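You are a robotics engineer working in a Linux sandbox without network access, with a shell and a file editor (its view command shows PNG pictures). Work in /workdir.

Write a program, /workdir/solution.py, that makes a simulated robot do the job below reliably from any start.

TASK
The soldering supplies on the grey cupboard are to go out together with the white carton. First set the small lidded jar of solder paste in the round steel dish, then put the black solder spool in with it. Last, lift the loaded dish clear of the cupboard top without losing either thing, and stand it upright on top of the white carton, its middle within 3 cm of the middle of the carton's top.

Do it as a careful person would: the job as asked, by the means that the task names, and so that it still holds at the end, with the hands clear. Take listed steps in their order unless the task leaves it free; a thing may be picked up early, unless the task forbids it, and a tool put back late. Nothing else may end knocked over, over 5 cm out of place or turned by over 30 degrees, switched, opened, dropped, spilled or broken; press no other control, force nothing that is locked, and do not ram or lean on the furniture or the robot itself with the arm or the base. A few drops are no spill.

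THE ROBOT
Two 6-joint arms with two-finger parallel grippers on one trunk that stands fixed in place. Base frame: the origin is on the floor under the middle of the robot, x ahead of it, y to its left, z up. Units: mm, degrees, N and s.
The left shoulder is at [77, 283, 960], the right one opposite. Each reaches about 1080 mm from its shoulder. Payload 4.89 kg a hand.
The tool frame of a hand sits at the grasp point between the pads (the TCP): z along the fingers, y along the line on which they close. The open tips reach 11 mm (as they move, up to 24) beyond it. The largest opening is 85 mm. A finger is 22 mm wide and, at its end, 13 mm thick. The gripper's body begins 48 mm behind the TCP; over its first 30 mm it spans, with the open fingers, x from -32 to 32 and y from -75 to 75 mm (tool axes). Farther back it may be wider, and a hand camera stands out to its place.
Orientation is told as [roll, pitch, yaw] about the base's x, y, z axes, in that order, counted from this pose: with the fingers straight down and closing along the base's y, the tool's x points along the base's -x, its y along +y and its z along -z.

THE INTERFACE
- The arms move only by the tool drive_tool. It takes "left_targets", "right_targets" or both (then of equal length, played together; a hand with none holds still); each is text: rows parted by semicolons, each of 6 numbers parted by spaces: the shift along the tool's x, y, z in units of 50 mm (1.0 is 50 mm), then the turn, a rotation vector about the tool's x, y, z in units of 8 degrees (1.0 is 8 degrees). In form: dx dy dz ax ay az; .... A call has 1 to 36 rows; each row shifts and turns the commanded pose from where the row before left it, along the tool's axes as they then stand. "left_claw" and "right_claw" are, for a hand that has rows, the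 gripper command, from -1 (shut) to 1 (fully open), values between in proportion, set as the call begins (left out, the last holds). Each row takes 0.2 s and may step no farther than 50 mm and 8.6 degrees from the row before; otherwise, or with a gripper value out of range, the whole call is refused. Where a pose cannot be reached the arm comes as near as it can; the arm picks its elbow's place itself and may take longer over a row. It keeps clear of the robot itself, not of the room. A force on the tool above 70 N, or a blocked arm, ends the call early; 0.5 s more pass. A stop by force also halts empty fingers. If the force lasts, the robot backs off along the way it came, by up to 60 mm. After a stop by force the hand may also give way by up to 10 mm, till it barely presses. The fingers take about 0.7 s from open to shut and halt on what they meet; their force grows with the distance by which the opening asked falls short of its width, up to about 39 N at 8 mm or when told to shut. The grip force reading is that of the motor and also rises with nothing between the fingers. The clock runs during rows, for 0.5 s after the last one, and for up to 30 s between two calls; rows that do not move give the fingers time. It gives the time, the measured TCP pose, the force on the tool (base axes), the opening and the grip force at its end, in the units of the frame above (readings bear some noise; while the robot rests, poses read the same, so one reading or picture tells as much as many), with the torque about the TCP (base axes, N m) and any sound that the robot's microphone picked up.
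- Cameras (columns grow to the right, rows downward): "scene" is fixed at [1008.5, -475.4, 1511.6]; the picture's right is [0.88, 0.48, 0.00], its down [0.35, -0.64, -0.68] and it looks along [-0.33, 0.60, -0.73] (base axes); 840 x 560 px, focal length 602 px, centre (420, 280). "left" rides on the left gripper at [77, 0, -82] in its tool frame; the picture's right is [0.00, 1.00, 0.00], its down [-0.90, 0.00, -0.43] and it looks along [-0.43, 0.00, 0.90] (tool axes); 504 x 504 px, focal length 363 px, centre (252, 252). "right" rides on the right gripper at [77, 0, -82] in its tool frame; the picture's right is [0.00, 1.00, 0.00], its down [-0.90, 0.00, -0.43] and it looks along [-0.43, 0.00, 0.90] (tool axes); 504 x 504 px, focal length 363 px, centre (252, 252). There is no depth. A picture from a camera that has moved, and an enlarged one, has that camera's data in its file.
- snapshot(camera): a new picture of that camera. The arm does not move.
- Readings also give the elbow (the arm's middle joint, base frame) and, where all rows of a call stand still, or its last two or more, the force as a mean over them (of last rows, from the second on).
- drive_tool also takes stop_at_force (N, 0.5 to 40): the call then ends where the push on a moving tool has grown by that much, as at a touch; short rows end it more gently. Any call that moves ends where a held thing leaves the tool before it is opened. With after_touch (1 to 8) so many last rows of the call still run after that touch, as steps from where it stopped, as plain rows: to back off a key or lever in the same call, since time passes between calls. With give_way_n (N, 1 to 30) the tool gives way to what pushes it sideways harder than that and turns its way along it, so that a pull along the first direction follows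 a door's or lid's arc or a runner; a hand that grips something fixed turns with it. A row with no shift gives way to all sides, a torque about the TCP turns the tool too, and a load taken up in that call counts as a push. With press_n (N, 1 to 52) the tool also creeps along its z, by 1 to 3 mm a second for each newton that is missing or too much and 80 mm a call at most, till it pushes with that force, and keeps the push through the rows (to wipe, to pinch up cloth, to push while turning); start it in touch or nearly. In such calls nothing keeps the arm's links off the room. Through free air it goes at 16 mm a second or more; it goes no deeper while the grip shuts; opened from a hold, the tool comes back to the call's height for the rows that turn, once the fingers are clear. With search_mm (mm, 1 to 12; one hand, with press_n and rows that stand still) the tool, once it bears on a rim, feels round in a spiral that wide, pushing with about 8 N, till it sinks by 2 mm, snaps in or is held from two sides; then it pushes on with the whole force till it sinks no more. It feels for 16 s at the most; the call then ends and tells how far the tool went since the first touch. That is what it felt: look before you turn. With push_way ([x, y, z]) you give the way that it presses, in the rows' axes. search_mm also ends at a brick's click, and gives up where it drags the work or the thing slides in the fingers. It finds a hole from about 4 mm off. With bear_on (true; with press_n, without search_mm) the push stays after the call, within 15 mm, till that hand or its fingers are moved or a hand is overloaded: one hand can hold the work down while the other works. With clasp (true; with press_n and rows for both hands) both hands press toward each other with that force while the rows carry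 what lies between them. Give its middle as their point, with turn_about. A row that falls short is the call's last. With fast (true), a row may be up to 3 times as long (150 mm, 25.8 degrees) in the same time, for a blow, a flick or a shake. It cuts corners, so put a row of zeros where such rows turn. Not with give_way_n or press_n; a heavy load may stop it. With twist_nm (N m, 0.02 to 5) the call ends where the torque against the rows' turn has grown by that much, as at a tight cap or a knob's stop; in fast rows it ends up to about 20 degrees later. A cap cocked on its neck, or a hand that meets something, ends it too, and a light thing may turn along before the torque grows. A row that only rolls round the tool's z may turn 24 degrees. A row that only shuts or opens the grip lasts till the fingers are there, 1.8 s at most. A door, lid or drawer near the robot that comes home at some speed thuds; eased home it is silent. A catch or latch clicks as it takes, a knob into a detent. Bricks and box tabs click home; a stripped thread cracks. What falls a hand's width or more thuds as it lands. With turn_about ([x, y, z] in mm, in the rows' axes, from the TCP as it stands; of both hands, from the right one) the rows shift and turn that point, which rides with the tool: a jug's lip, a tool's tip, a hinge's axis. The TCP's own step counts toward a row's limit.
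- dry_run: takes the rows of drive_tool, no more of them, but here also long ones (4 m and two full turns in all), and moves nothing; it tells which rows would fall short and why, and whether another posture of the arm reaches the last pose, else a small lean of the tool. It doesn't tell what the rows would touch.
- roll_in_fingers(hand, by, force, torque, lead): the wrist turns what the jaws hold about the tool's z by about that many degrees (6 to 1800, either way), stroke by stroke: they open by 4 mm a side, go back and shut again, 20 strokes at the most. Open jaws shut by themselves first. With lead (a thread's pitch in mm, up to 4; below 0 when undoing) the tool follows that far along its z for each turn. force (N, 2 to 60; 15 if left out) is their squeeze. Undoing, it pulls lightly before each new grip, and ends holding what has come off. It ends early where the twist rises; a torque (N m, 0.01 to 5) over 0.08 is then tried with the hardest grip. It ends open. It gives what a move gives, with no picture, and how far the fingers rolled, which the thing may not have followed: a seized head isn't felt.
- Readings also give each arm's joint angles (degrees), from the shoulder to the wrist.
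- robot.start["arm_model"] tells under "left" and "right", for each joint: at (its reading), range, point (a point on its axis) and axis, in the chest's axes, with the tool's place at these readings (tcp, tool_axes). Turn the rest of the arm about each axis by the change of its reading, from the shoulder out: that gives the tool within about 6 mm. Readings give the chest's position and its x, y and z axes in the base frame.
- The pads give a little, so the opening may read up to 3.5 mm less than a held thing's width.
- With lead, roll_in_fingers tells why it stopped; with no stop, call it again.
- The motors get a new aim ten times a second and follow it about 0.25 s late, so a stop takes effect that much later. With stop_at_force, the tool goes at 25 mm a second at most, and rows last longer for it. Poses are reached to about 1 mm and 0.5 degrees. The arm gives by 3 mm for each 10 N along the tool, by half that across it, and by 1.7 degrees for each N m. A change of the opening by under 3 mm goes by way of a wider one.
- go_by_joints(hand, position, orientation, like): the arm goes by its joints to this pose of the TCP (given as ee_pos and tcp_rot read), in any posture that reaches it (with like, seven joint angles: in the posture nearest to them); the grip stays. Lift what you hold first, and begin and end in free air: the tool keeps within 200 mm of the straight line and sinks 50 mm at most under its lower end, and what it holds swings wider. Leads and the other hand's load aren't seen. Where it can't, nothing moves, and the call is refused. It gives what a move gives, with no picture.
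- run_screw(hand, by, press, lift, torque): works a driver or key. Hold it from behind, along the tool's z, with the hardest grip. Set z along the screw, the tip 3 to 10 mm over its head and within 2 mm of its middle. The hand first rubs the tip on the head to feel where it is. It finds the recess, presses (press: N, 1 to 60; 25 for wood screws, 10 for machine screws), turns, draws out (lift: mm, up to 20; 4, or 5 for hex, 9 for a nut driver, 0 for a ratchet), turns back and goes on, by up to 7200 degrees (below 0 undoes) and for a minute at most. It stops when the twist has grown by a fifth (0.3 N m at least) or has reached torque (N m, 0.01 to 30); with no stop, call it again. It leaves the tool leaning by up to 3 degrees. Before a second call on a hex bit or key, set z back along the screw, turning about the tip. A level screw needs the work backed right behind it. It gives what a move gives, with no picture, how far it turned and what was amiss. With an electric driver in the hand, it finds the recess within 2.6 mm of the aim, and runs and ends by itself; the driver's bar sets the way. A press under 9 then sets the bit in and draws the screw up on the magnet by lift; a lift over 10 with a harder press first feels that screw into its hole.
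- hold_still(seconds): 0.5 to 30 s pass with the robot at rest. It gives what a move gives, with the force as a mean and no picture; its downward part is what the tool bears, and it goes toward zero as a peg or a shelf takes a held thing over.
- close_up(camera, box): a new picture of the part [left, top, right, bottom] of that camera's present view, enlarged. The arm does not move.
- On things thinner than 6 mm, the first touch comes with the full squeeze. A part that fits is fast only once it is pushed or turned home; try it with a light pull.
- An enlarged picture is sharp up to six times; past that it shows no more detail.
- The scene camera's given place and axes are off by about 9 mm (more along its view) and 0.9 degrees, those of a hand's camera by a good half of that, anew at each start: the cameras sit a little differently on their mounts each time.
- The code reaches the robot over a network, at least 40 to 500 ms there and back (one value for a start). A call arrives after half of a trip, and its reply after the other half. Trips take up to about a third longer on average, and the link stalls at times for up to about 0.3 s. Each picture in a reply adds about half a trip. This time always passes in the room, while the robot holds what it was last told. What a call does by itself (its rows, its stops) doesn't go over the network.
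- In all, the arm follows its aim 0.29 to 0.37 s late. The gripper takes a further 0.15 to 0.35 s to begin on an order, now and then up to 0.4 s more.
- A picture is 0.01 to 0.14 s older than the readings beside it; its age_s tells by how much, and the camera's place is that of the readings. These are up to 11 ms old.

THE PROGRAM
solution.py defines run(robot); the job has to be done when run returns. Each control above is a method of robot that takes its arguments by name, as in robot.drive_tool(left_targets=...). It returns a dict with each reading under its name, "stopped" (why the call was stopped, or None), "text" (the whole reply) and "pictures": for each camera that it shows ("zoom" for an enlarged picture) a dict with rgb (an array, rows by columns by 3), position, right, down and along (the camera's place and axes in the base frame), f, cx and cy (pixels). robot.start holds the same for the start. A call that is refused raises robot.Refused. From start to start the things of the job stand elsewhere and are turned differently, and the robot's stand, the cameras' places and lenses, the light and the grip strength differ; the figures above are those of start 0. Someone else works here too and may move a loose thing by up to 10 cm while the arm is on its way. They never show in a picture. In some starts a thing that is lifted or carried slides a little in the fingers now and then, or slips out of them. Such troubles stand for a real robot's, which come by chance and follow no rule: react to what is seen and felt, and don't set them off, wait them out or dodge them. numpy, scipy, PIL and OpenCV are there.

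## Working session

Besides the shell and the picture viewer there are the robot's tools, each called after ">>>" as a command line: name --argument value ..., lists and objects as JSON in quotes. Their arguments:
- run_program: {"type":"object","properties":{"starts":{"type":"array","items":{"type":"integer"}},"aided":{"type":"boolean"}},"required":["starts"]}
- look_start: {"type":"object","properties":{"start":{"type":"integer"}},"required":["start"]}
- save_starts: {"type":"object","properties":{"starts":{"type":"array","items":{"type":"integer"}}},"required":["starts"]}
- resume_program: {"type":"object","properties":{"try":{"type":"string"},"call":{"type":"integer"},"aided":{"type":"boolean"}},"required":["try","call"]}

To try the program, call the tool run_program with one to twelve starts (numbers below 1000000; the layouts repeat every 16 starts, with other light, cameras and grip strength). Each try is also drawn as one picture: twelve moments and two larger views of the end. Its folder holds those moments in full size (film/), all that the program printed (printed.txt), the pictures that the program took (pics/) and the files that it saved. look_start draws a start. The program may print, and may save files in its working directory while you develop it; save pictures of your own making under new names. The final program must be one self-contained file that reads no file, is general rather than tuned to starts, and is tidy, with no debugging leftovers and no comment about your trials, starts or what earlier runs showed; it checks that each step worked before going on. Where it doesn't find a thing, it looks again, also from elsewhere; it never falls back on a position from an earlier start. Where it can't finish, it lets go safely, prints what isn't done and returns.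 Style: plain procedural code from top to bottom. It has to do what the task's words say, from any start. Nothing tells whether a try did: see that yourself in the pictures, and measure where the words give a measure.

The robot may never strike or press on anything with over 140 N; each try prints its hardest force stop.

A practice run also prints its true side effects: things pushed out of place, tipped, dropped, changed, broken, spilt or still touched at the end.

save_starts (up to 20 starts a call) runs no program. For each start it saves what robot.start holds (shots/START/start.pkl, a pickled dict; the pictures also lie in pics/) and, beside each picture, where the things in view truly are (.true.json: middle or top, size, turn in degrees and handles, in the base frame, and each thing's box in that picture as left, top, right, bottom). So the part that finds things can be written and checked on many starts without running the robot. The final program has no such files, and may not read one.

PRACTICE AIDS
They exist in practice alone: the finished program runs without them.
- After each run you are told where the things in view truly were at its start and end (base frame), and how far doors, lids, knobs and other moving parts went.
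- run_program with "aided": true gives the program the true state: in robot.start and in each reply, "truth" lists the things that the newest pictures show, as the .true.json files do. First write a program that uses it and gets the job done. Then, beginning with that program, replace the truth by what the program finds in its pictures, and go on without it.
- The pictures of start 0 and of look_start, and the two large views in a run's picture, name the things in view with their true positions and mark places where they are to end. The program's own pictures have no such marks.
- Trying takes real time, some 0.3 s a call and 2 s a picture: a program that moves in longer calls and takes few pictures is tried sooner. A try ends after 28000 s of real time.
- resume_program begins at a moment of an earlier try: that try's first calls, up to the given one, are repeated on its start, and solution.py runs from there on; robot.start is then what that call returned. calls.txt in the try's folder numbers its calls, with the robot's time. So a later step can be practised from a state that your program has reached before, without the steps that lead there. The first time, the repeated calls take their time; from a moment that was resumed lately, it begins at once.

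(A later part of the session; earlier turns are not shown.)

View /workdir/dev/m2.png

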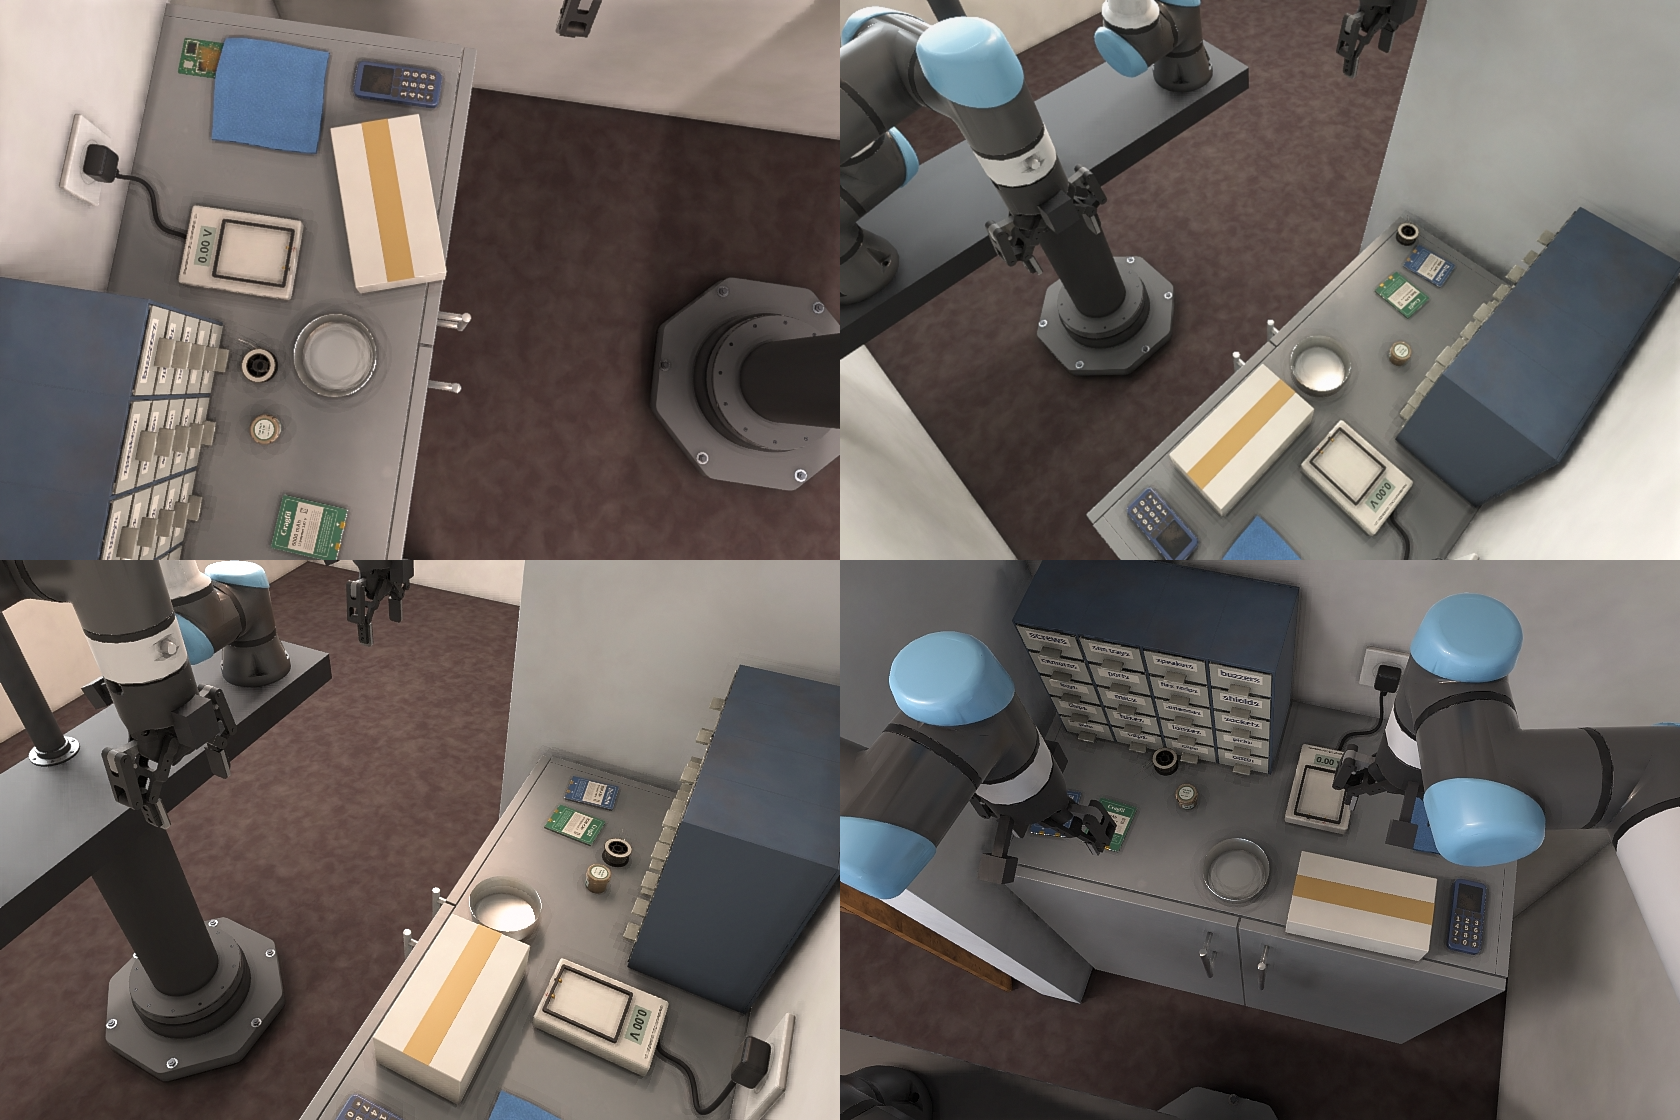

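View /workdir/dev/m3.png

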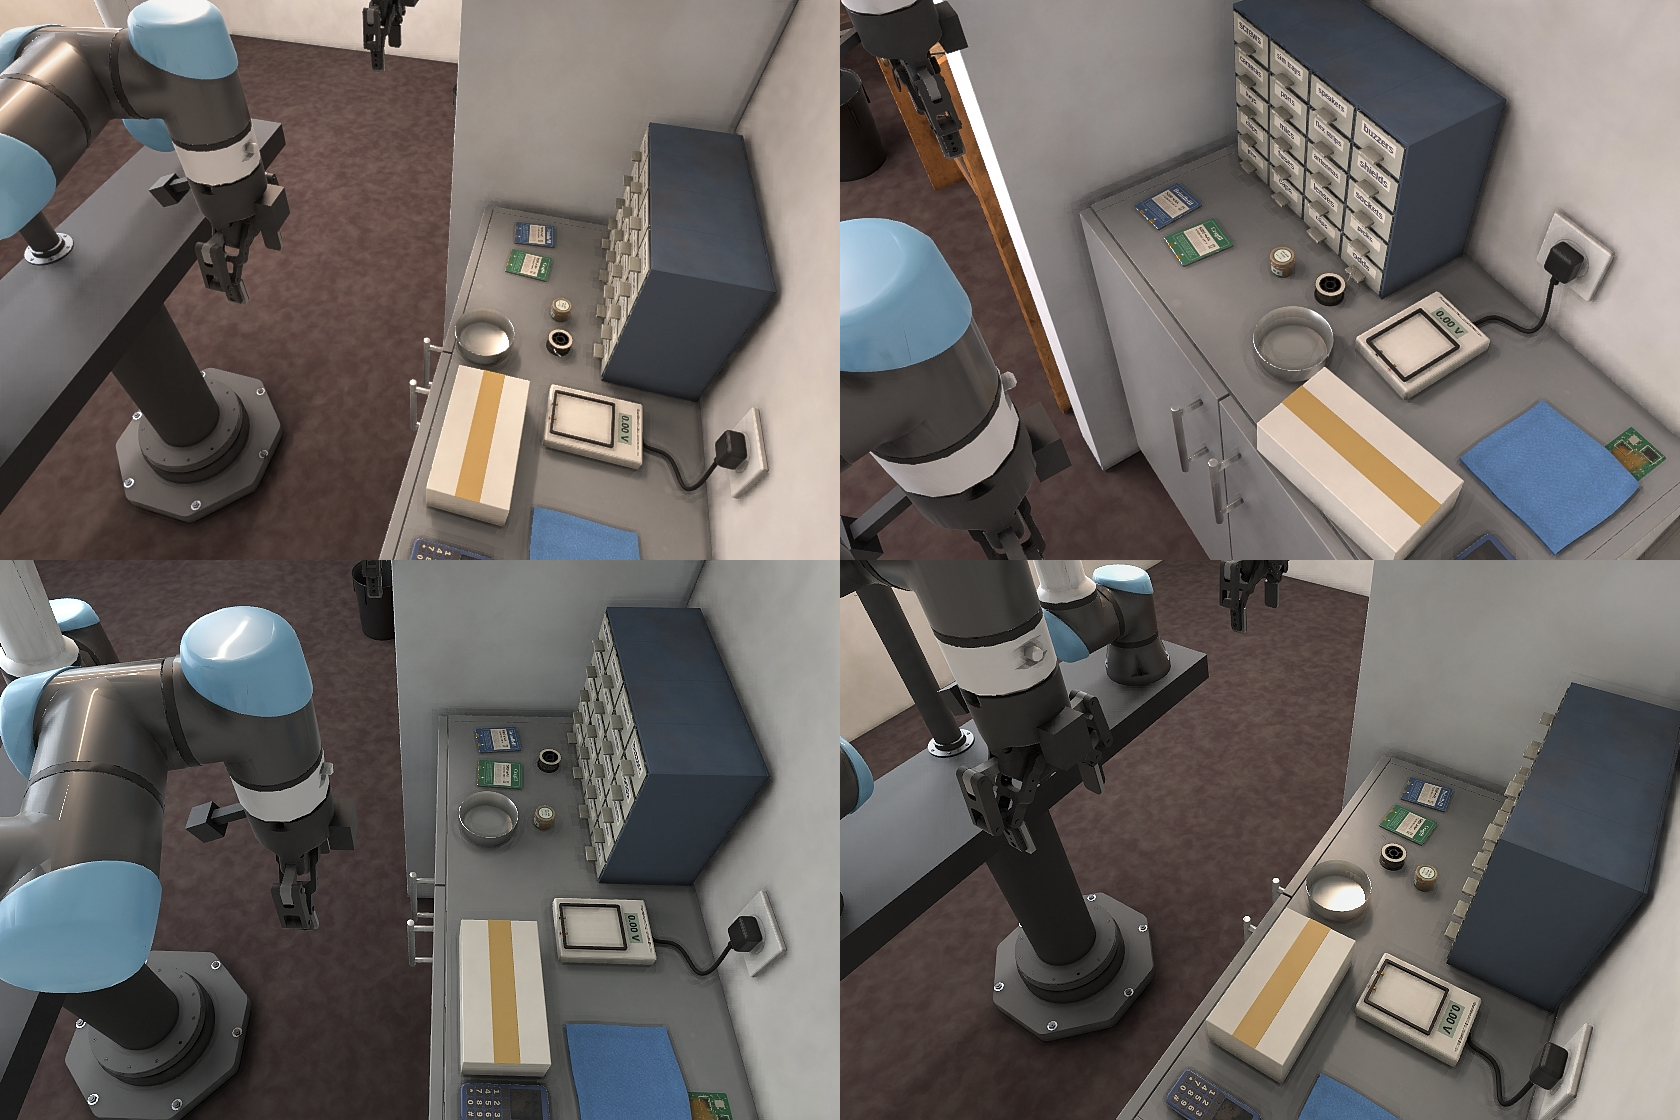

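```bash
cd /workdir; python3 -c "
import json
for i in [5,11]:
  for c in ['scene','left','right']:
    for t in json.load(open(f'shots/{i}/pics/000_{c}.true.json'))['things']:
        if t['name'] not in ['solder paste jar','lid','steel dish','solder spool','sealed carton of phone screens'] and (c=='scene'): print(i,c,{k:v for k,v in t.items() if k!='box'})
"
```

```text
5 scene {'name': 'blue keypad phone', 'centre': [830.0, -260.0, 806.0], 'size': [48.0, 112.0, 13.0], 'yaw': -90.0, 'tilt': 0, 'foot_top_z': [800.0, 813.0]}
5 scene {'name': 'flat battery', 'centre': [850.0, 310.0, 802.0], 'size': [64.0, 81.0, 4.0], 'yaw': -94.0, 'tilt': 0, 'foot_top_z': [800.0, 804.0]}
5 scene {'name': 'new battery', 'centre': [850.0, 400.0, 802.0], 'size': [64.0, 81.0, 4.0], 'yaw': -84.0, 'tilt': 0, 'foot_top_z': [800.0, 804.0]}
5 scene {'name': 'sim trays drawer', 'centre': [1069.0, 304.0, 1026.0], 'handles': [[989.0, 304.0, 1025.0]], 'moves': 'slides', 'axis': [-1.0, 0.0, 0.0], 'now': 0.0, 'shut_open': [0.0, 113.0]}
5 scene {'name': 'speakers drawer', 'centre': [1069.0, 215.0, 1026.0], 'handles': [[989.0, 215.0, 1025.0]], 'moves': 'slides', 'axis': [-1.0, 0.0, 0.0], 'now': -0.0, 'shut_open': [0.0, 113.0]}
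5 scene {'name': 'ports drawer', 'centre': [1069.0, 304.0, 974.0], 'handles': [[989.0, 304.0, 973.0]], 'moves': 'slides', 'axis': [-1.0, 0.0, 0.0], 'now': 0.0, 'shut_open': [0.0, 113.0]}
5 scene {'name': 'flex strips drawer', 'centre': [1069.0, 215.0, 974.0], 'handles': [[989.0, 215.0, 973.0]], 'moves': 'slides', 'axis': [-1.0, 0.0, 0.0], 'now': 0.0, 'shut_open': [0.0, 113.0]}
5 scene {'name': 'cameras drawer', 'centre': [1069.0, 393.0, 974.0], 'handles': [[989.0, 393.0, 973.0]], 'moves': 'slides', 'axis': [-1.0, 0.0, 0.0], 'now': -0.0, 'shut_open': [0.0, 113.0]}
5 scene {'name': 'mics drawer', 'centre': [1069.0, 304.0, 922.0], 'handles': [[989.0, 304.0, 921.0]], 'moves': 'slides', 'axis': [-1.0, 0.0, 0.0], 'now': 0.0, 'shut_open': [0.0, 113.0]}
5 scene {'name': 'buzzers drawer', 'centre': [1069.0, 126.0, 1026.0], 'handles': [[989.0, 126.0, 1025.0]], 'moves': 'slides', 'axis': [-1.0, 0.0, 0.0], 'now': 0.0, 'shut_open': [0.0, 113.0]}
5 scene {'name': 'antennas drawer', 'centre': [1069.0, 215.0, 922.0], 'handles': [[989.0, 215.0, 921.0]], 'moves': 'slides', 'axis': [-1.0, 0.0, 0.0], 'now': -0.0, 'shut_open': [0.0, 113.0]}
11 scene {'name': 'flat battery', 'centre': [550.0, 260.0, 802.0], 'size': [64.0, 81.0, 4.0], 'yaw': -94.0, 'tilt': 0, 'foot_top_z': [800.0, 804.0]}
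11 scene {'name': 'battery charger', 'centre': [690.0, -60.0, 813.0], 'size': [100.0, 140.0, 26.0], 'yaw': -90.0, 'tilt': 0, 'foot_top_z': [800.0, 826.0]}
11 scene {'name': 'blue keypad phone', 'centre': [530.0, -310.0, 806.0], 'size': [48.0, 112.0, 13.0], 'yaw': -90.0, 'tilt': 0, 'foot_top_z': [800.0, 813.0]}
11 scene {'name': 'new battery', 'centre': [550.0, 350.0, 802.0], 'size': [64.0, 81.0, 4.0], 'yaw': -84.0, 'tilt': 0, 'foot_top_z': [800.0, 804.0]}
11 scene {'name': 'buzzers drawer', 'centre': [769.0, 76.0, 1026.0], 'handles': [[689.0, 76.0, 1025.0]], 'moves': 'slides', 'axis': [-1.0, 0.0, 0.0], 'now': 0.0, 'shut_open': [0.0, 113.0]}
11 scene {'name': 'phone speaker', 'centre': [738.0, 165.0, 1019.0], 'size': [30.0, 18.0, 5.0], 'yaw': -80.0, 'tilt': 0, 'foot_top_z': [1017.0, 1022.0]}
11 scene {'name': 'battery charger plug', 'centre': [843.0, -120.0, 930.0], 'size': [36.0, 40.0, 43.0], 'yaw': -90.0, 'tilt': 90, 'foot_top_z': [910.0, 950.0]}
11 scene {'name': 'shields drawer', 'centre': [769.0, 76.0, 974.0], 'handles': [[689.0, 76.0, 973.0]], 'moves': 'slides', 'axis': [-1.0, 0.0, 0.0], 'now': -0.0, 'shut_open': [0.0, 113.0]}
11 scene {'name': 'wiping cloth', 'centre': [694.0, -273.0, 803.0], 'corners': [[763.0, -340.0, 804.0], [757.0, -202.0, 803.0], [620.0, -204.0, 805.0], [626.0, -341.0, 803.0]], 'top_z': 806.0}
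11 scene {'name': 'charging port board', 'centre': [738.0, 254.0, 966.0], 'size': [50.0, 18.0, 2.0], 'yaw': -90.0, 'tilt': 0, 'foot_top_z': [965.0, 967.0]}
11 scene {'name': 'sockets drawer', 'centre': [769.0, 76.0, 922.0], 'handles': [[689.0, 76.0, 921.0]], 'moves': 'slides', 'axis': [-1.0, 0.0, 0.0], 'now': -0.0, 'shut_open': [0.0, 113.0]}
```

```bash
cd /workdir; cat > dev/base.py <<'EOF'
import numpy as np, pickle, time
from scipy.spatial.transform import Rotation as Rot
R0=np.diag([-1.,1,-1])
S={}
LOG=[]
def upd(r):
    S.update({k:v for k,v in r.items()})
    LOG.append(r)
    return r
def pose(h):
    return np.array(S[h+'_ee_pos'],float), Rot.from_euler('xyz',S[h+'_tcp_rot'],degrees=True).as_matrix()@R0
def ori(roll,pitch,yaw):
    return Rot.from_euler('xyz',[roll,pitch,yaw],degrees=True).as_matrix()@R0
def rows_to(p0,Ra,p1,Rb,step=45,turn=8):
    rv=Rot.from_matrix(Ra.T@Rb).as_rotvec()
    n=int(max(1,np.ceil(np.linalg.norm(p1-p0)/step),np.ceil(np.degrees(np.linalg.norm(rv))/turn)))
    rows=[]
    for i in range(n):
        Ri=Ra@Rot.from_rotvec(rv*i/n).as_matrix()
        rows.append(np.r_[Ri.T@(p1-p0)/n/50,np.degrees(rv)/n/8])
    return rows
def txt(rows): return '; '.join(' '.join('%.5f'%v for v in r) for r in rows)
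def move(robot,h,p,R=None,claw=None,step=45,still=0,**kw):
    p0,Ra=pose(h)
    if R is None: R=Ra
    rows=rows_to(p0,Ra,np.array(p,float),R,step)+[np.zeros(6)]*still
    while rows:
        a={h+'_targets':txt(rows[:36])}; rows=rows[36:]
        if claw is not None: a[h+'_claw']=claw
        r=upd(robot.drive_tool(**a,**kw))
        if r['stopped']: print('STOP',r['stopped']); break
    return r
def grip(robot,h,claw,n=1):
    return upd(robot.drive_tool(**{h+'_targets':txt([np.zeros(6)]*n),h+'_claw':claw}))
def show(h,tag=''):
    print(tag,S['time'],S[h+'_ee_pos'],S[h+'_tcp_rot'],'F',S[h+'_ft_force'],'M',S[h+'_moment'],'open',S[h+'_opening'],S[h+'_grip_force'],S['stopped'])
def save():
    pickle.dump(LOG,open('log.pkl','wb'))
EOF
cat > dev/e1.py <<'EOF'
def run(robot):
    import os
    print(os.getcwd(), os.listdir('.'))
    upd(robot.start)
    print([m for m in dir(robot) if not m.startswith('_')])
    t=time.time()
    r=upd(robot.close_up(camera='scene',box=[440,250,600,380])); print(r['text']); print(r.keys(), time.time()-t)
    r=move(robot,'left',[700,150,1000],ori(0,0,0)); print(r['text']); print(list(r['pictures']),time.time()-t)
    r=upd(robot.snapshot(camera='left')); print(r['text'],time.time()-t)
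    r=move(robot,'left',[820,130,940],ori(0,-10,0)); show('left')
    r=upd(robot.snapshot(camera='left'))
    r=upd(robot.close_up(camera='left',box=[100,150,400,450])); print(r['text'],{k:v for k,v in r['pictures']['zoom'].items() if k!='rgb'},r['pictures']['zoom']['rgb'].shape)
    r=move(robot,'left',[830,170,870],ori(0,-25,0)); show('left')
    r=upd(robot.snapshot(camera='left'))
    r=upd(robot.snapshot(camera='scene'))
    r=move(robot,'left',[820,45,880],ori(0,0,0)); show('left')
    r=upd(robot.snapshot(camera='left'))
    r=upd(robot.snapshot(camera='scene'))
    r=move(robot,'left',[700,150,1000],ori(0,0,0))
    for c in [0.5,0,-0.5,-0.8,-1,1]:
        grip(robot,'left',c); show('left',c)
        r=upd(robot.snapshot(camera='left'))
    print(robot.dry_run(left_targets='-8 0 0 0 0 0')['text'])
    print(time.time()-t)
    save()
EOF
cat dev/base.py dev/e1.py > solution.py
```

```text
(no output)
```

>>> run_program --starts '[0]' --aided true

```text
start 0: the program ran to its end; ended at 19 s after 26 calls; force stops 0; side effects: none; picture: runs/002_start0/film.png
truly, at the start (base frame, mm): solder paste jar middle [920.0, 150.0, 814.0], turned -90.0 degrees; steel dish middle [834.0, 44.0, 818.0], turned 55.0 degrees; solder spool middle [844.0, 171.0, 815.0], turned -29.0 degrees; sealed carton of phone screens middle [830.0, -140.0, 830.0], turned -90.0 degrees; blue keypad phone middle [830.0, -310.0, 806.0], turned -90.0 degrees; new battery middle [850.0, 350.0, 802.0], turned -84.0 degrees; flat battery middle [850.0, 260.0, 802.0], turned -94.0 degrees; wiping cloth middle [994.0, -273.0, 803.0]; lid middle [920.0, 150.0, 825.0], turned -90.0 degrees
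truly, at the end (base frame, mm): solder paste jar middle [920.0, 150.0, 814.0], turned -90.0 degrees; steel dish middle [834.0, 44.0, 818.0], turned 55.0 degrees; solder spool middle [844.0, 171.0, 815.0], turned -29.0 degrees; sealed carton of phone screens middle [830.0, -140.0, 830.0], turned -90.0 degrees; flat battery middle [850.0, 260.0, 802.0], turned -94.0 degrees; lid middle [920.0, 150.0, 825.0], turned -90.0 degrees; new battery middle [850.0, 350.0, 802.0], turned -84.0 degrees; blue keypad phone middle [830.0, -310.0, 806.0], turned -90.0 degrees; flex strips drawer middle [1069.0, 165.0, 974.0], slid to 0.0 (shut 0.0, open 113.0); speakers drawer middle [1069.0, 165.0, 1026.0], slid to -0.0 (shut 0.0, open 113.0); shields drawer middle [1069.0, 76.0, 974.0], slid to -0.0 (shut 0.0, open 113.0); buzzers drawer middle [1069.0, 76.0, 1026.0], slid to 0.0 (shut 0.0, open 113.0); antennas drawer middle [1069.0, 165.0, 922.0], slid to -0.0 (shut 0.0, open 113.0); sockets drawer middle [1069.0, 76.0, 922.0], slid to -0.0 (shut 0.0, open 113.0); ports drawer middle [1069.0, 254.0, 974.0], slid to 0.0 (shut 0.0, open 113.0); sim trays drawer middle [1069.0, 254.0, 1026.0], slid to 0.0 (shut 0.0, open 113.0)
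truly, parts that move: flex strips drawer slides from 0 (shut) to 113 (open) mm: 0 at the start, 0 to 0 on the way, 0 at the end; speakers drawer slides from 0 (shut) to 113 (open) mm: -0 at the start, -0 to -0 on the way, -0 at the end; shields drawer slides from 0 (shut) to 113 (open) mm: -0 at the start, -0 to -0 on the way, -0 at the end; buzzers drawer slides from 0 (shut) to 113 (open) mm: 0 at the start, 0 to 0 on the way, 0 at the end; antennas drawer slides from 0 (shut) to 113 (open) mm: -0 at the start, -0 to -0 on the way, -0 at the end; sockets drawer slides from 0 (shut) to 113 (open) mm: -0 at the start, -0 to -0 on the way, -0 at the end; ports drawer slides from 0 (shut) to 113 (open) mm: 0 at the start, 0 to 0 on the way, 0 at the end; sim trays drawer slides from 0 (shut) to 113 (open) mm: 0 at the start, 0 to 0 on the way, 0 at the end
/workdir/runs/002_start0 ['.link', 'solution.py', 'printed.txt', 'pics']
['Refused', 'start']
4.31 times; it has an f, cx and cy of its own
dict_keys(['stopped', 'text', '4.31 times; it has an f, cx and cy of its own', 'truth', 'pictures']) 1.146958827972412
time: 2.1
left_ee_pos: [699.9, 149.1, 999.8]
left_tcp_rot: [0.1, 0.1, 0.0]
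left_ft_force: [0.8, -1.0, -0.1]
left_moment: [0.01, 0.02, 0.02]
left_opening: 85.4
left_grip_force: 0.1
left_joint angles: [11.9, 28.3, 0.0, 75.3, 103.5, 90.1, 11.8]
left_elbow: [256.7, 369.9, 1334.5]
right_ee_pos: [647.5, -220.6, 1061.4]
right_tcp_rot: [0.0, 0.0, 0.0]
right_ft_force: [0.6, -0.1, 0.2]
right_moment: [0.02, -0.04, 0.02]
right_opening: 85.2
right_grip_force: 0.0
right_joint angles: [6.3, 16.3, 0.0, 83.2, 99.5, 90.0, 6.3]
right_elbow: [177.5, -400.6, 1366.8]
left joints allow a turn about the tool's z of: [180.0, -160.0]
chest position: [-0.1, -0.2, 960.2]
chest axes: [[1.0, -0.0001, 0.0], [0.0001, 1.0, 0.0], [0.0, 0.0, 1.0]]
[] 2.1961936950683594
taken 2.918745756149292
 3.8 [822.1, 129.3, 941.8] [-0.1, -9.8, 0.0] F [-0.2, 0.1, -0.7] M [0.01, 0.03, -0.03] open 85.4 0.0 None
1.68 times; it has an f, cx and cy of its own {'position': array([ 732.4,  129. , 1008.7]), 'right': array([ 4.0e-04,  1.0e+00, -2.4e-03]), 'down': array([0.8154, 0.001 , 0.5789]), 'along': array([ 0.5789, -0.0022, -0.8154]), 'f': 609.2, 'cx': 255.4, 'cy': 171.4, 'age_s': 0.112} (504, 504, 3)
 5.1 [829.7, 170.4, 870.3] [-0.1, -25.4, -0.1] F [1.4, 0.5, -0.9] M [-0.03, 0.02, 0.01] open 85.4 0.0 None
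 6.9 [817.2, 47.3, 878.5] [0.0, 0.0, 0.0] F [0.2, -0.5, -0.3] M [0.03, 0.01, 0.02] open 85.4 0.1 None
0.5 10.3 [702.8, 149.3, 1000.4] [0.3, 0.2, 0.0] F [0.7, -0.1, 0.3] M [-0.03, 0.02, 0.02] open 64.1 0.0 None
0 11.8 [702.8, 149.3, 1000.4] [0.3, 0.2, 0.0] F [0.1, 1.0, 1.0] M [0.01, 0.01, 0.01] open 42.7 0.1 None
-0.5 13.4 [702.8, 149.3, 1000.4] [0.3, 0.2, 0.0] F [0.4, -0.5, 0.2] M [-0.01, 0.02, -0.02] open 21.4 0.1 None
-0.8 14.9 [702.8, 149.3, 1000.4] [0.3, 0.2, 0.0] F [-0.2, -0.3, 0.4] M [-0.02, -0.03, -0.01] open 8.8 0.0 None
-1 16.4 [702.8, 149.3, 1000.4] [0.3, 0.2, 0.0] F [0.1, 0.3, 0.0] M [-0.01, 0.0, -0.02] open 0.0 31.8 None
1 18.5 [702.8, 149.3, 1000.4] [0.3, 0.2, 0.0] F [0.9, -0.1, 0.3] M [-0.01, -0.02, 0.03] open 85.2 0.1 None
left hand would fall short: row 1 (row 1: joint 3 at its end (1 is at the shoulder); short by 207.0 mm and 0.0 degrees; no clear posture reaches the last pose from here)
21.085952281951904
```

```bash
cd /workdir; ls runs/002_start0 runs/002_start0/pics; cat runs/002_start0/calls.txt | cut -c1-150 | head -8; cat > dev/mont.py <<'EOF'
import sys
from PIL import Image
out=sys.argv[1]; cols=int(sys.argv[2]); sc=float(sys.argv[3]); ims=[Image.open(f).convert('RGB') for f in sys.argv[4:]]
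ims=[i.resize((int(i.width*sc),int(i.height*sc)),Image.LANCZOS) for i in ims]
w=max(i.width for i in ims); h=max(i.height for i in ims); rows=(len(ims)+cols-1)//cols
M=Image.new('RGB',(w*cols,h*rows))
for k,i in enumerate(ims): M.paste(i,((k%cols)*w,(k//cols)*h))
M.save(out)
EOF
```

```text
runs/002_start0:
calls.txt
film
film.png
log.pkl
pics
printed.txt
solution.py

runs/002_start0/pics:
000_left.json
000_left.png
000_right.json
000_right.png
000_scene.json
000_scene.png
001_zoom.json
001_zoom.png
003_left.json
003_left.png
005_left.json
005_left.png
006_zoom.json
006_zoom.png
009_left.json
009_left.png
010_scene.json
010_scene.png
012_left.json
012_left.png
013_scene.json
013_scene.png
016_left.json
016_left.png
018_left.json
018_left.png
021_left.json
021_left.png
023_left.json
023_left.png
025_left.json
025_left.png
028_left.json
028_left.png
1 0.1 s close_up
2 2.1 s drive_tool
3 2.2 s snapshot
4 3.8 s drive_tool
5 3.8 s snapshot
6 3.9 s close_up
7 5.1 s drive_tool
8 5.2 s snapshot
```

```bash
cd /workdir; P=runs/002_start0/pics; python3 dev/mont.py dev/a.png 3 1 $P/003_left.png $P/005_left.png $P/006_zoom.png $P/009_left.png $P/012_left.png $P/028_left.png; python3 dev/mont.py dev/b.png 2 1 $P/001_zoom.png $P/010_scene.png $P/013_scene.png
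```

```text
(no output)
```

View /workdir/dev/a.png

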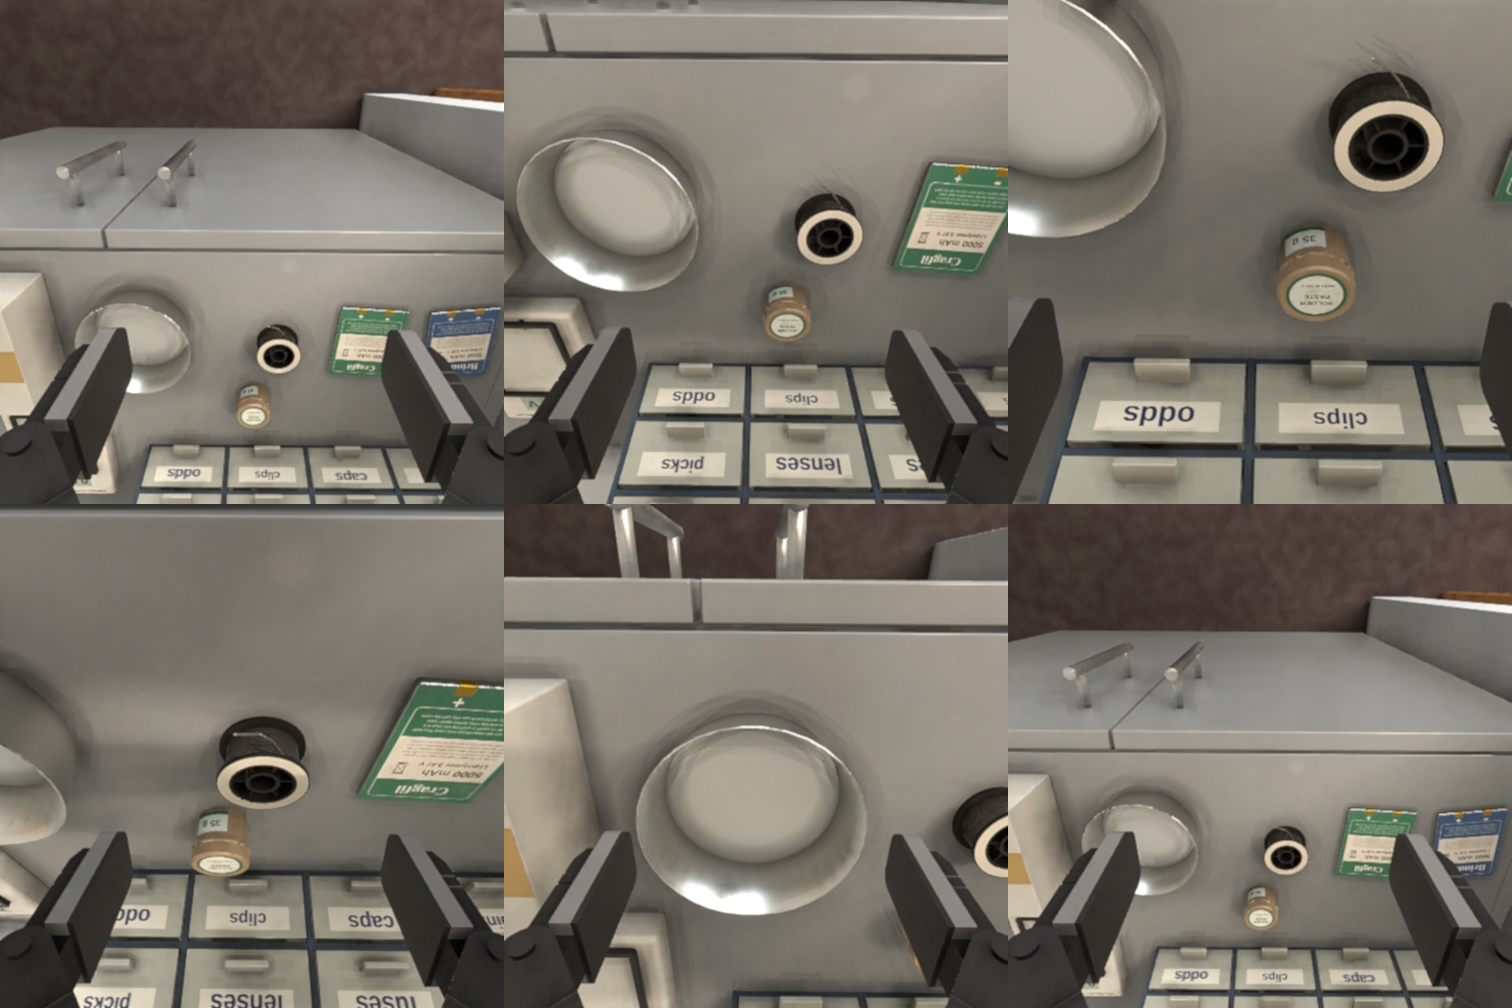

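View /workdir/dev/b.png

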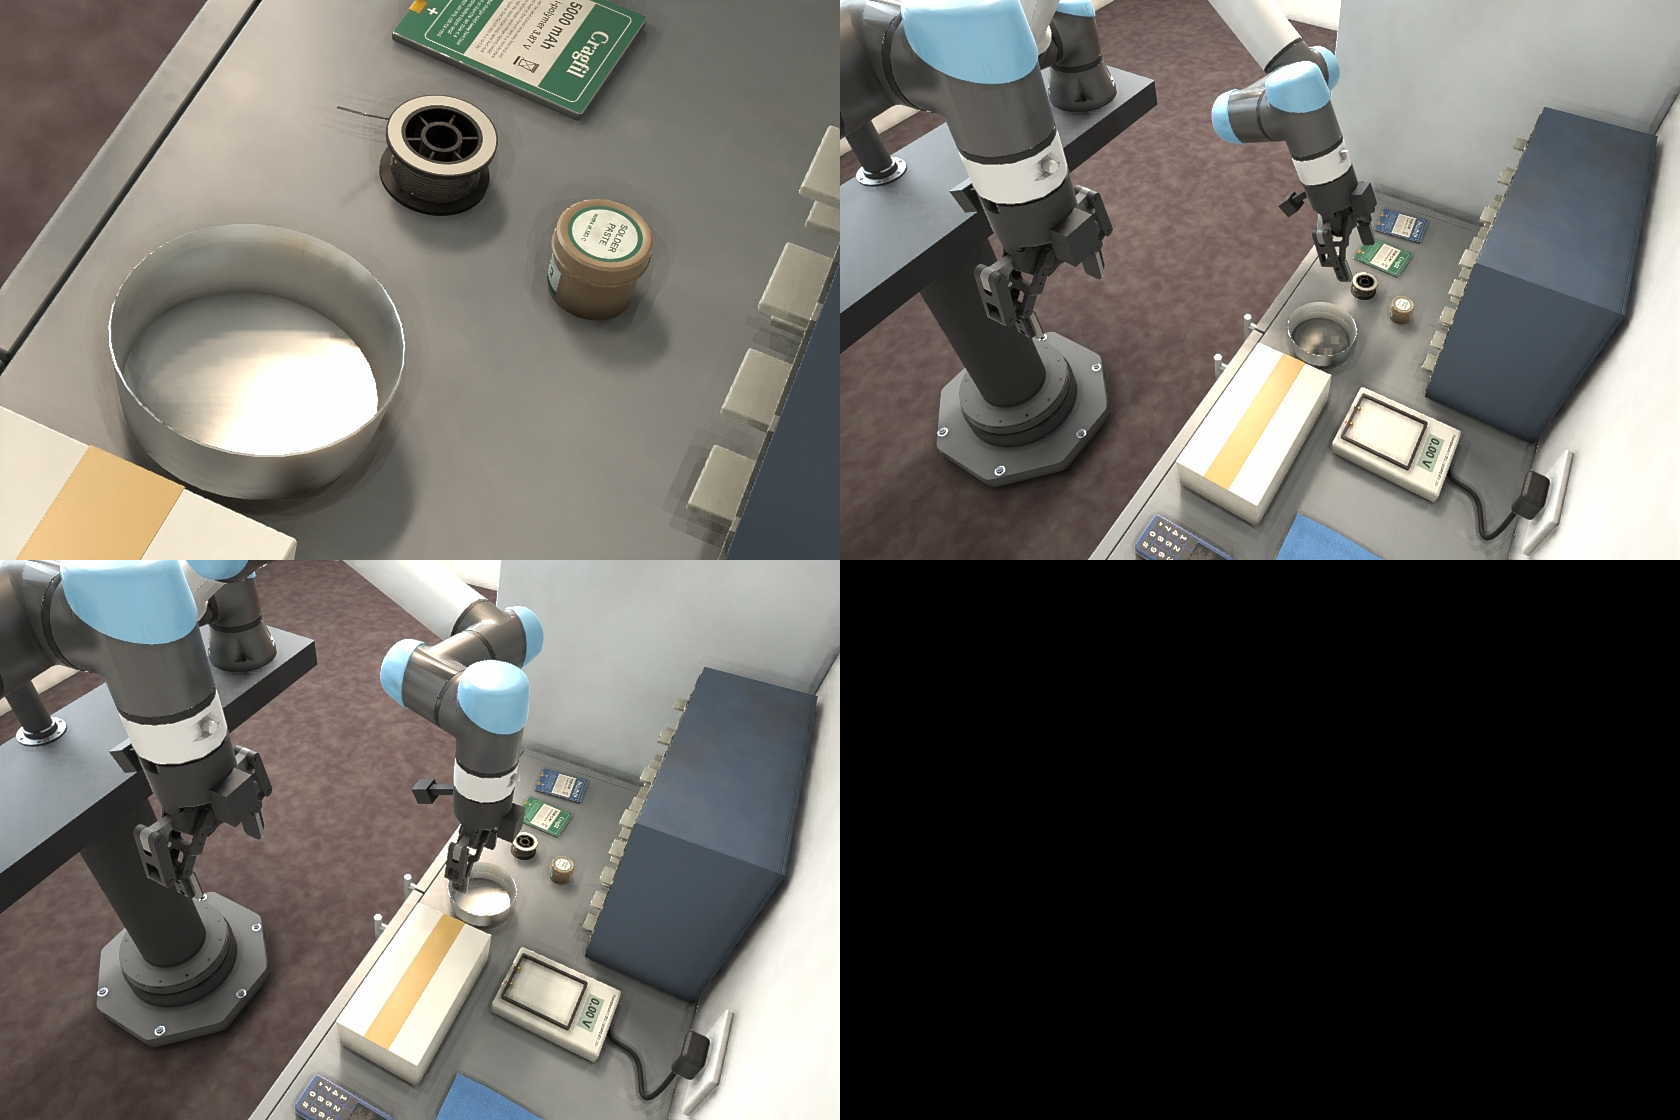

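```bash
cd /workdir; cat > dev/e2.py <<'EOF'
def run(robot):
    upd(robot.start)
    # left hand as the model, seen by the right hand's camera from the side
    move(robot,'left',[500,200,1000],ori(0,0,0)); move(robot,'left',[500,200,1000],ori(0,0,0)); show('left')
    # right camera looking along +y : tool z = R
    from scipy.spatial.transform import Rotation as Rr
    al=np.array([0,1.,0]); dn=np.array([1.,0,0]); rt=np.cross(dn,al)
    C=np.array([rt,dn,al]).T
    Ct=np.array([[0,1,0],[-.9028,0,-.4301],[-.4301,0,.9028]]).T
    R=C@Ct.T
    p=np.array([500,-250,1090])-R@np.array([77,0,-82])
    move(robot,'right',p,R); move(robot,'right',p,R); show('right')
    upd(robot.snapshot(camera='right'))
    upd(robot.close_up(camera='right',box=[122,122,382,382]))
    move(robot,'left',[500,200,1000],ori(0,0,90)); show('left')
    for c in [1,0.25,-0.05,-0.5,-1]:
        grip(robot,'left',c); show('left')
        upd(robot.close_up(camera='right',box=[252-30,252-75,252+120,252+75]))
    # does the commanded pose persist?
    for k in range(4):
        r=upd(robot.drive_tool(left_targets='0.9 0.5 0 0 0.5 0;0.9 0.5 0 0 0 0')); show('left')
        r=upd(robot.drive_tool(left_targets='-0.9 -0.5 0 0 0 0; 0 0 0 0 -0.5 0; -0.9 -0.5 0 0 0 0')); show('left')
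    upd(robot.hold_still(seconds=1)); show('left')
    save()
EOF
cat dev/base.py dev/e2.py > solution.py
```

```text
(no output)
```

>>> run_program --starts '[0]'

```text
start 0: the program crashed; ended at 18 s after 18 calls; force stops 0; side effects: none; picture: runs/003_start0/film.png
truly, at the start (base frame, mm): solder paste jar middle [920.0, 150.0, 814.0], turned -90.0 degrees; steel dish middle [834.0, 44.0, 818.0], turned 55.0 degrees; solder spool middle [844.0, 171.0, 815.0], turned -29.0 degrees; sealed carton of phone screens middle [830.0, -140.0, 830.0], turned -90.0 degrees; blue keypad phone middle [830.0, -310.0, 806.0], turned -90.0 degrees; new battery middle [850.0, 350.0, 802.0], turned -84.0 degrees; flat battery middle [850.0, 260.0, 802.0], turned -94.0 degrees; wiping cloth middle [994.0, -273.0, 803.0]; lid middle [920.0, 150.0, 825.0], turned -90.0 degrees
truly, at the end (base frame, mm): solder paste jar middle [920.0, 150.0, 814.0], turned -90.0 degrees; steel dish middle [834.0, 44.0, 818.0], turned 55.0 degrees; solder spool middle [844.0, 171.0, 815.0], turned -29.0 degrees; sealed carton of phone screens middle [830.0, -140.0, 830.0], turned -90.0 degrees; flat battery middle [850.0, 260.0, 802.0], turned -94.0 degrees; new battery middle [850.0, 350.0, 802.0], turned -84.0 degrees; blue keypad phone middle [830.0, -310.0, 806.0], turned -90.0 degrees
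 2.7 [500.1, 200.0, 999.5] [0.0, 0.0, 0.0] F [1.1, 0.1, 0.1] M [0.01, 0.01, 0.02] open 85.4 0.1 None
 6.8 [533.5, -142.8, 1090.3] [90.0, 0.3, 25.7] F [-0.3, 0.0, 0.0] M [-0.05, 0.01, 0.01] open 85.2 0.0 None
 10.2 [500.5, 201.5, 1000.3] [0.1, 0.0, 89.8] F [-0.2, 0.3, -0.4] M [-0.01, 0.0, -0.02] open 85.4 0.1 None
 11.1 [500.5, 201.5, 1000.3] [0.1, 0.0, 89.8] F [-0.4, -0.1, 0.1] M [0.01, -0.07, -0.01] open 85.4 0.1 None
 12.6 [500.5, 201.5, 1000.3] [0.1, 0.0, 89.8] F [0.3, 0.6, 0.3] M [0.0, 0.03, 0.0] open 53.3 0.0 None
 14.0 [500.5, 201.5, 1000.3] [0.1, 0.0, 89.8] F [0.3, -0.1, 0.7] M [0.02, -0.01, -0.04] open 40.1 0.1 None
 15.7 [500.5, 201.5, 1000.3] [0.1, 0.0, 89.8] F [-0.5, 0.2, 0.3] M [0.02, -0.02, -0.02] open 20.9 0.1 None
 17.3 [500.5, 201.5, 1000.3] [0.1, 0.0, 89.8] F [-0.1, -0.2, 0.5] M [0.02, -0.03, 0.0] open 0.1 28.7 None
Traceback (most recent call last):
  File "solution.py", line 59, in run
    r=upd(robot.drive_tool(left_targets='0.9 0.5 0 0 0.5 0;0.9 0.5 0 0 0 0')); show('left')
          ~~~~~~~~~~~~~~~~^^^^^^^^^^^^^^^^^^^^^^^^^^^^^^^^^^^^^^^^^^^^^^^^^^
Refused: row 1 steps farther than a row can; nothing moved
```

```bash
cd /workdir; P=runs/003_start0/pics; ls $P/*.png; cat > dev/grid.py <<'EOF'
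import json,sys,glob,numpy as np,cv2
fs=sorted(glob.glob('runs/003_start0/pics/*zoom.png'))
out=[]
for k,f in enumerate(fs):
    c=json.load(open(f[:-4]+'.json')); im=cv2.imread(f)
    # rectify onto plane y=200 : x horizontally, z vertically
    s=2.0 if k==0 else 2.0
    xs=np.arange(380,620,1/s); zs=np.arange(1300,960,-1/s)
    X,Z=np.meshgrid(xs,zs); P=np.stack([X,np.full_like(X,200),Z],-1)-c['position']
    d=P@c['along']; u=c['cx']+c['f']*(P@c['right'])/d; v=c['cy']+c['f']*(P@c['down'])/d
    o=cv2.remap(im,u.astype('f'),v.astype('f'),cv2.INTER_LINEAR); o=(255*(o/255.)**0.6).astype('uint8')
    for x in range(380,620,20): cv2.line(o,(int((x-380)*s),0),(int((x-380)*s),o.shape[0]),(0,255,0) if x==500 else (0,160,255),1)
    for z in range(960,1300,20): cv2.line(o,(0,int((1300-z)*s)),(o.shape[1],int((1300-z)*s)),(0,255,0) if z%100==0 else (0,160,255),1)
    out.append(o)
cv2.imwrite('dev/a.png',np.vstack([np.hstack([out[0],out[1],out[2]]),np.hstack([o[300:] for o in out[3:6]])]))
EOF
python3 dev/grid.py
```

```text
runs/003_start0/pics/000_left.png
runs/003_start0/pics/000_right.png
runs/003_start0/pics/000_scene.png
runs/003_start0/pics/006_right.png
runs/003_start0/pics/007_zoom.png
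runs/003_start0/pics/011_zoom.png
runs/003_start0/pics/013_zoom.png
runs/003_start0/pics/015_zoom.png
runs/003_start0/pics/017_zoom.png
runs/003_start0/pics/020_zoom.png
```

View /workdir/dev/a.png

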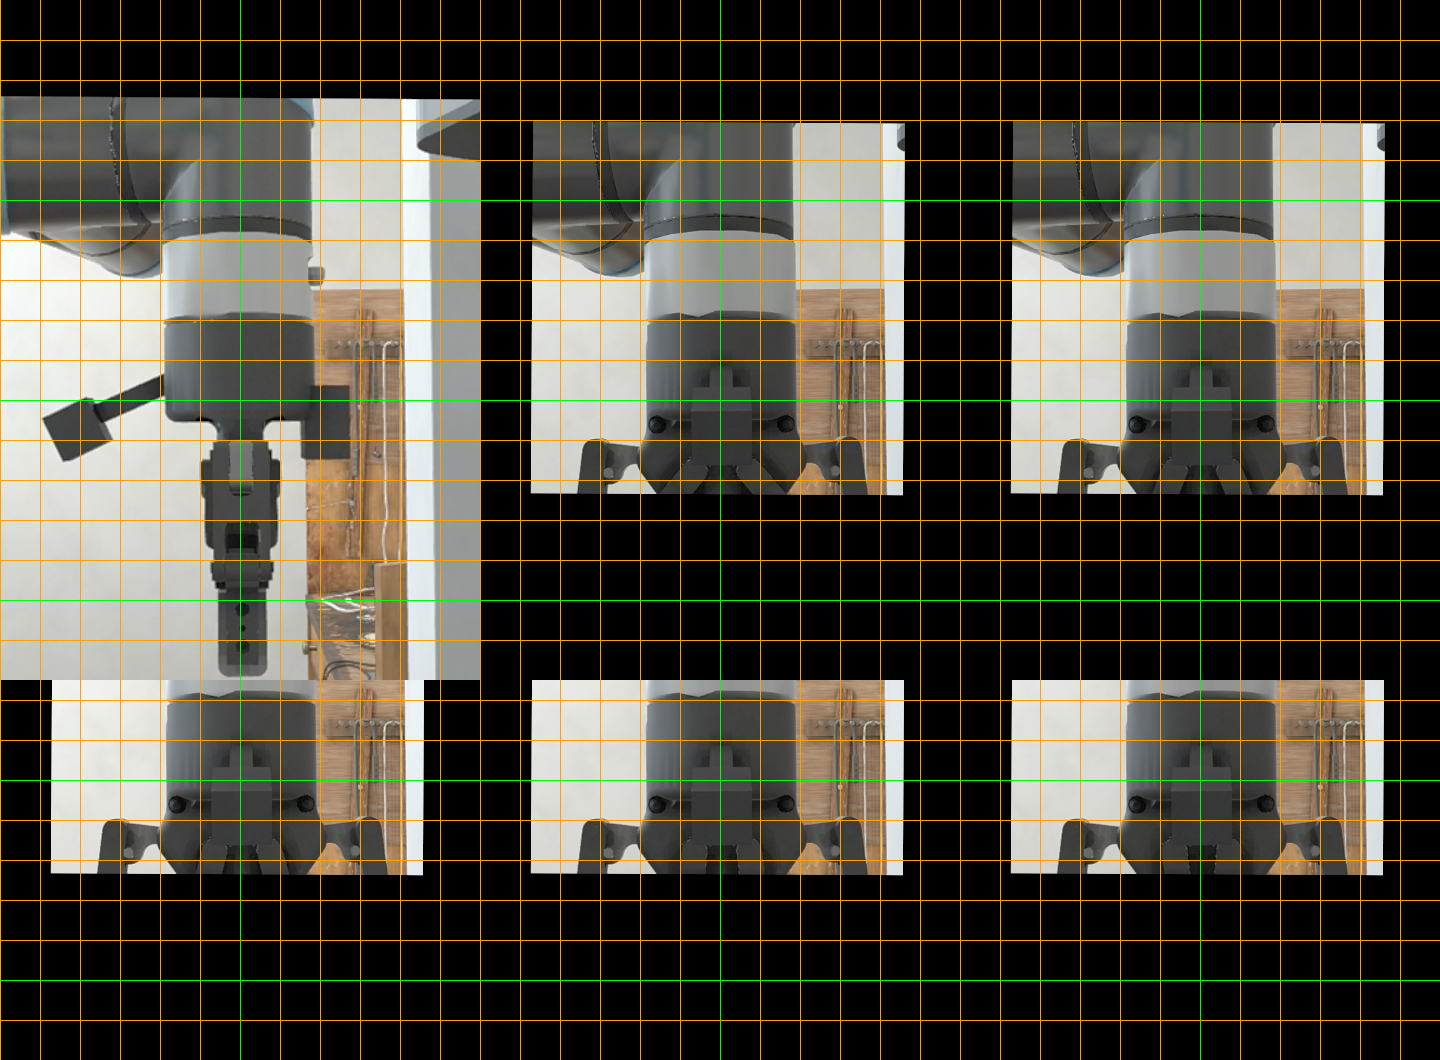

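```bash
cd /workdir; sed -i 's/box=\[252-30,252-75,252+120,252+75\]/box=[252-125,252-75,252+25,252+75]/; s/0.9 0.5 0/0.8 0.5 0/g; s/-0.9 -0.5/-0.8 -0.5/g' dev/e2.py; cat dev/base.py dev/e2.py > solution.py
```

```text
(no output)
```

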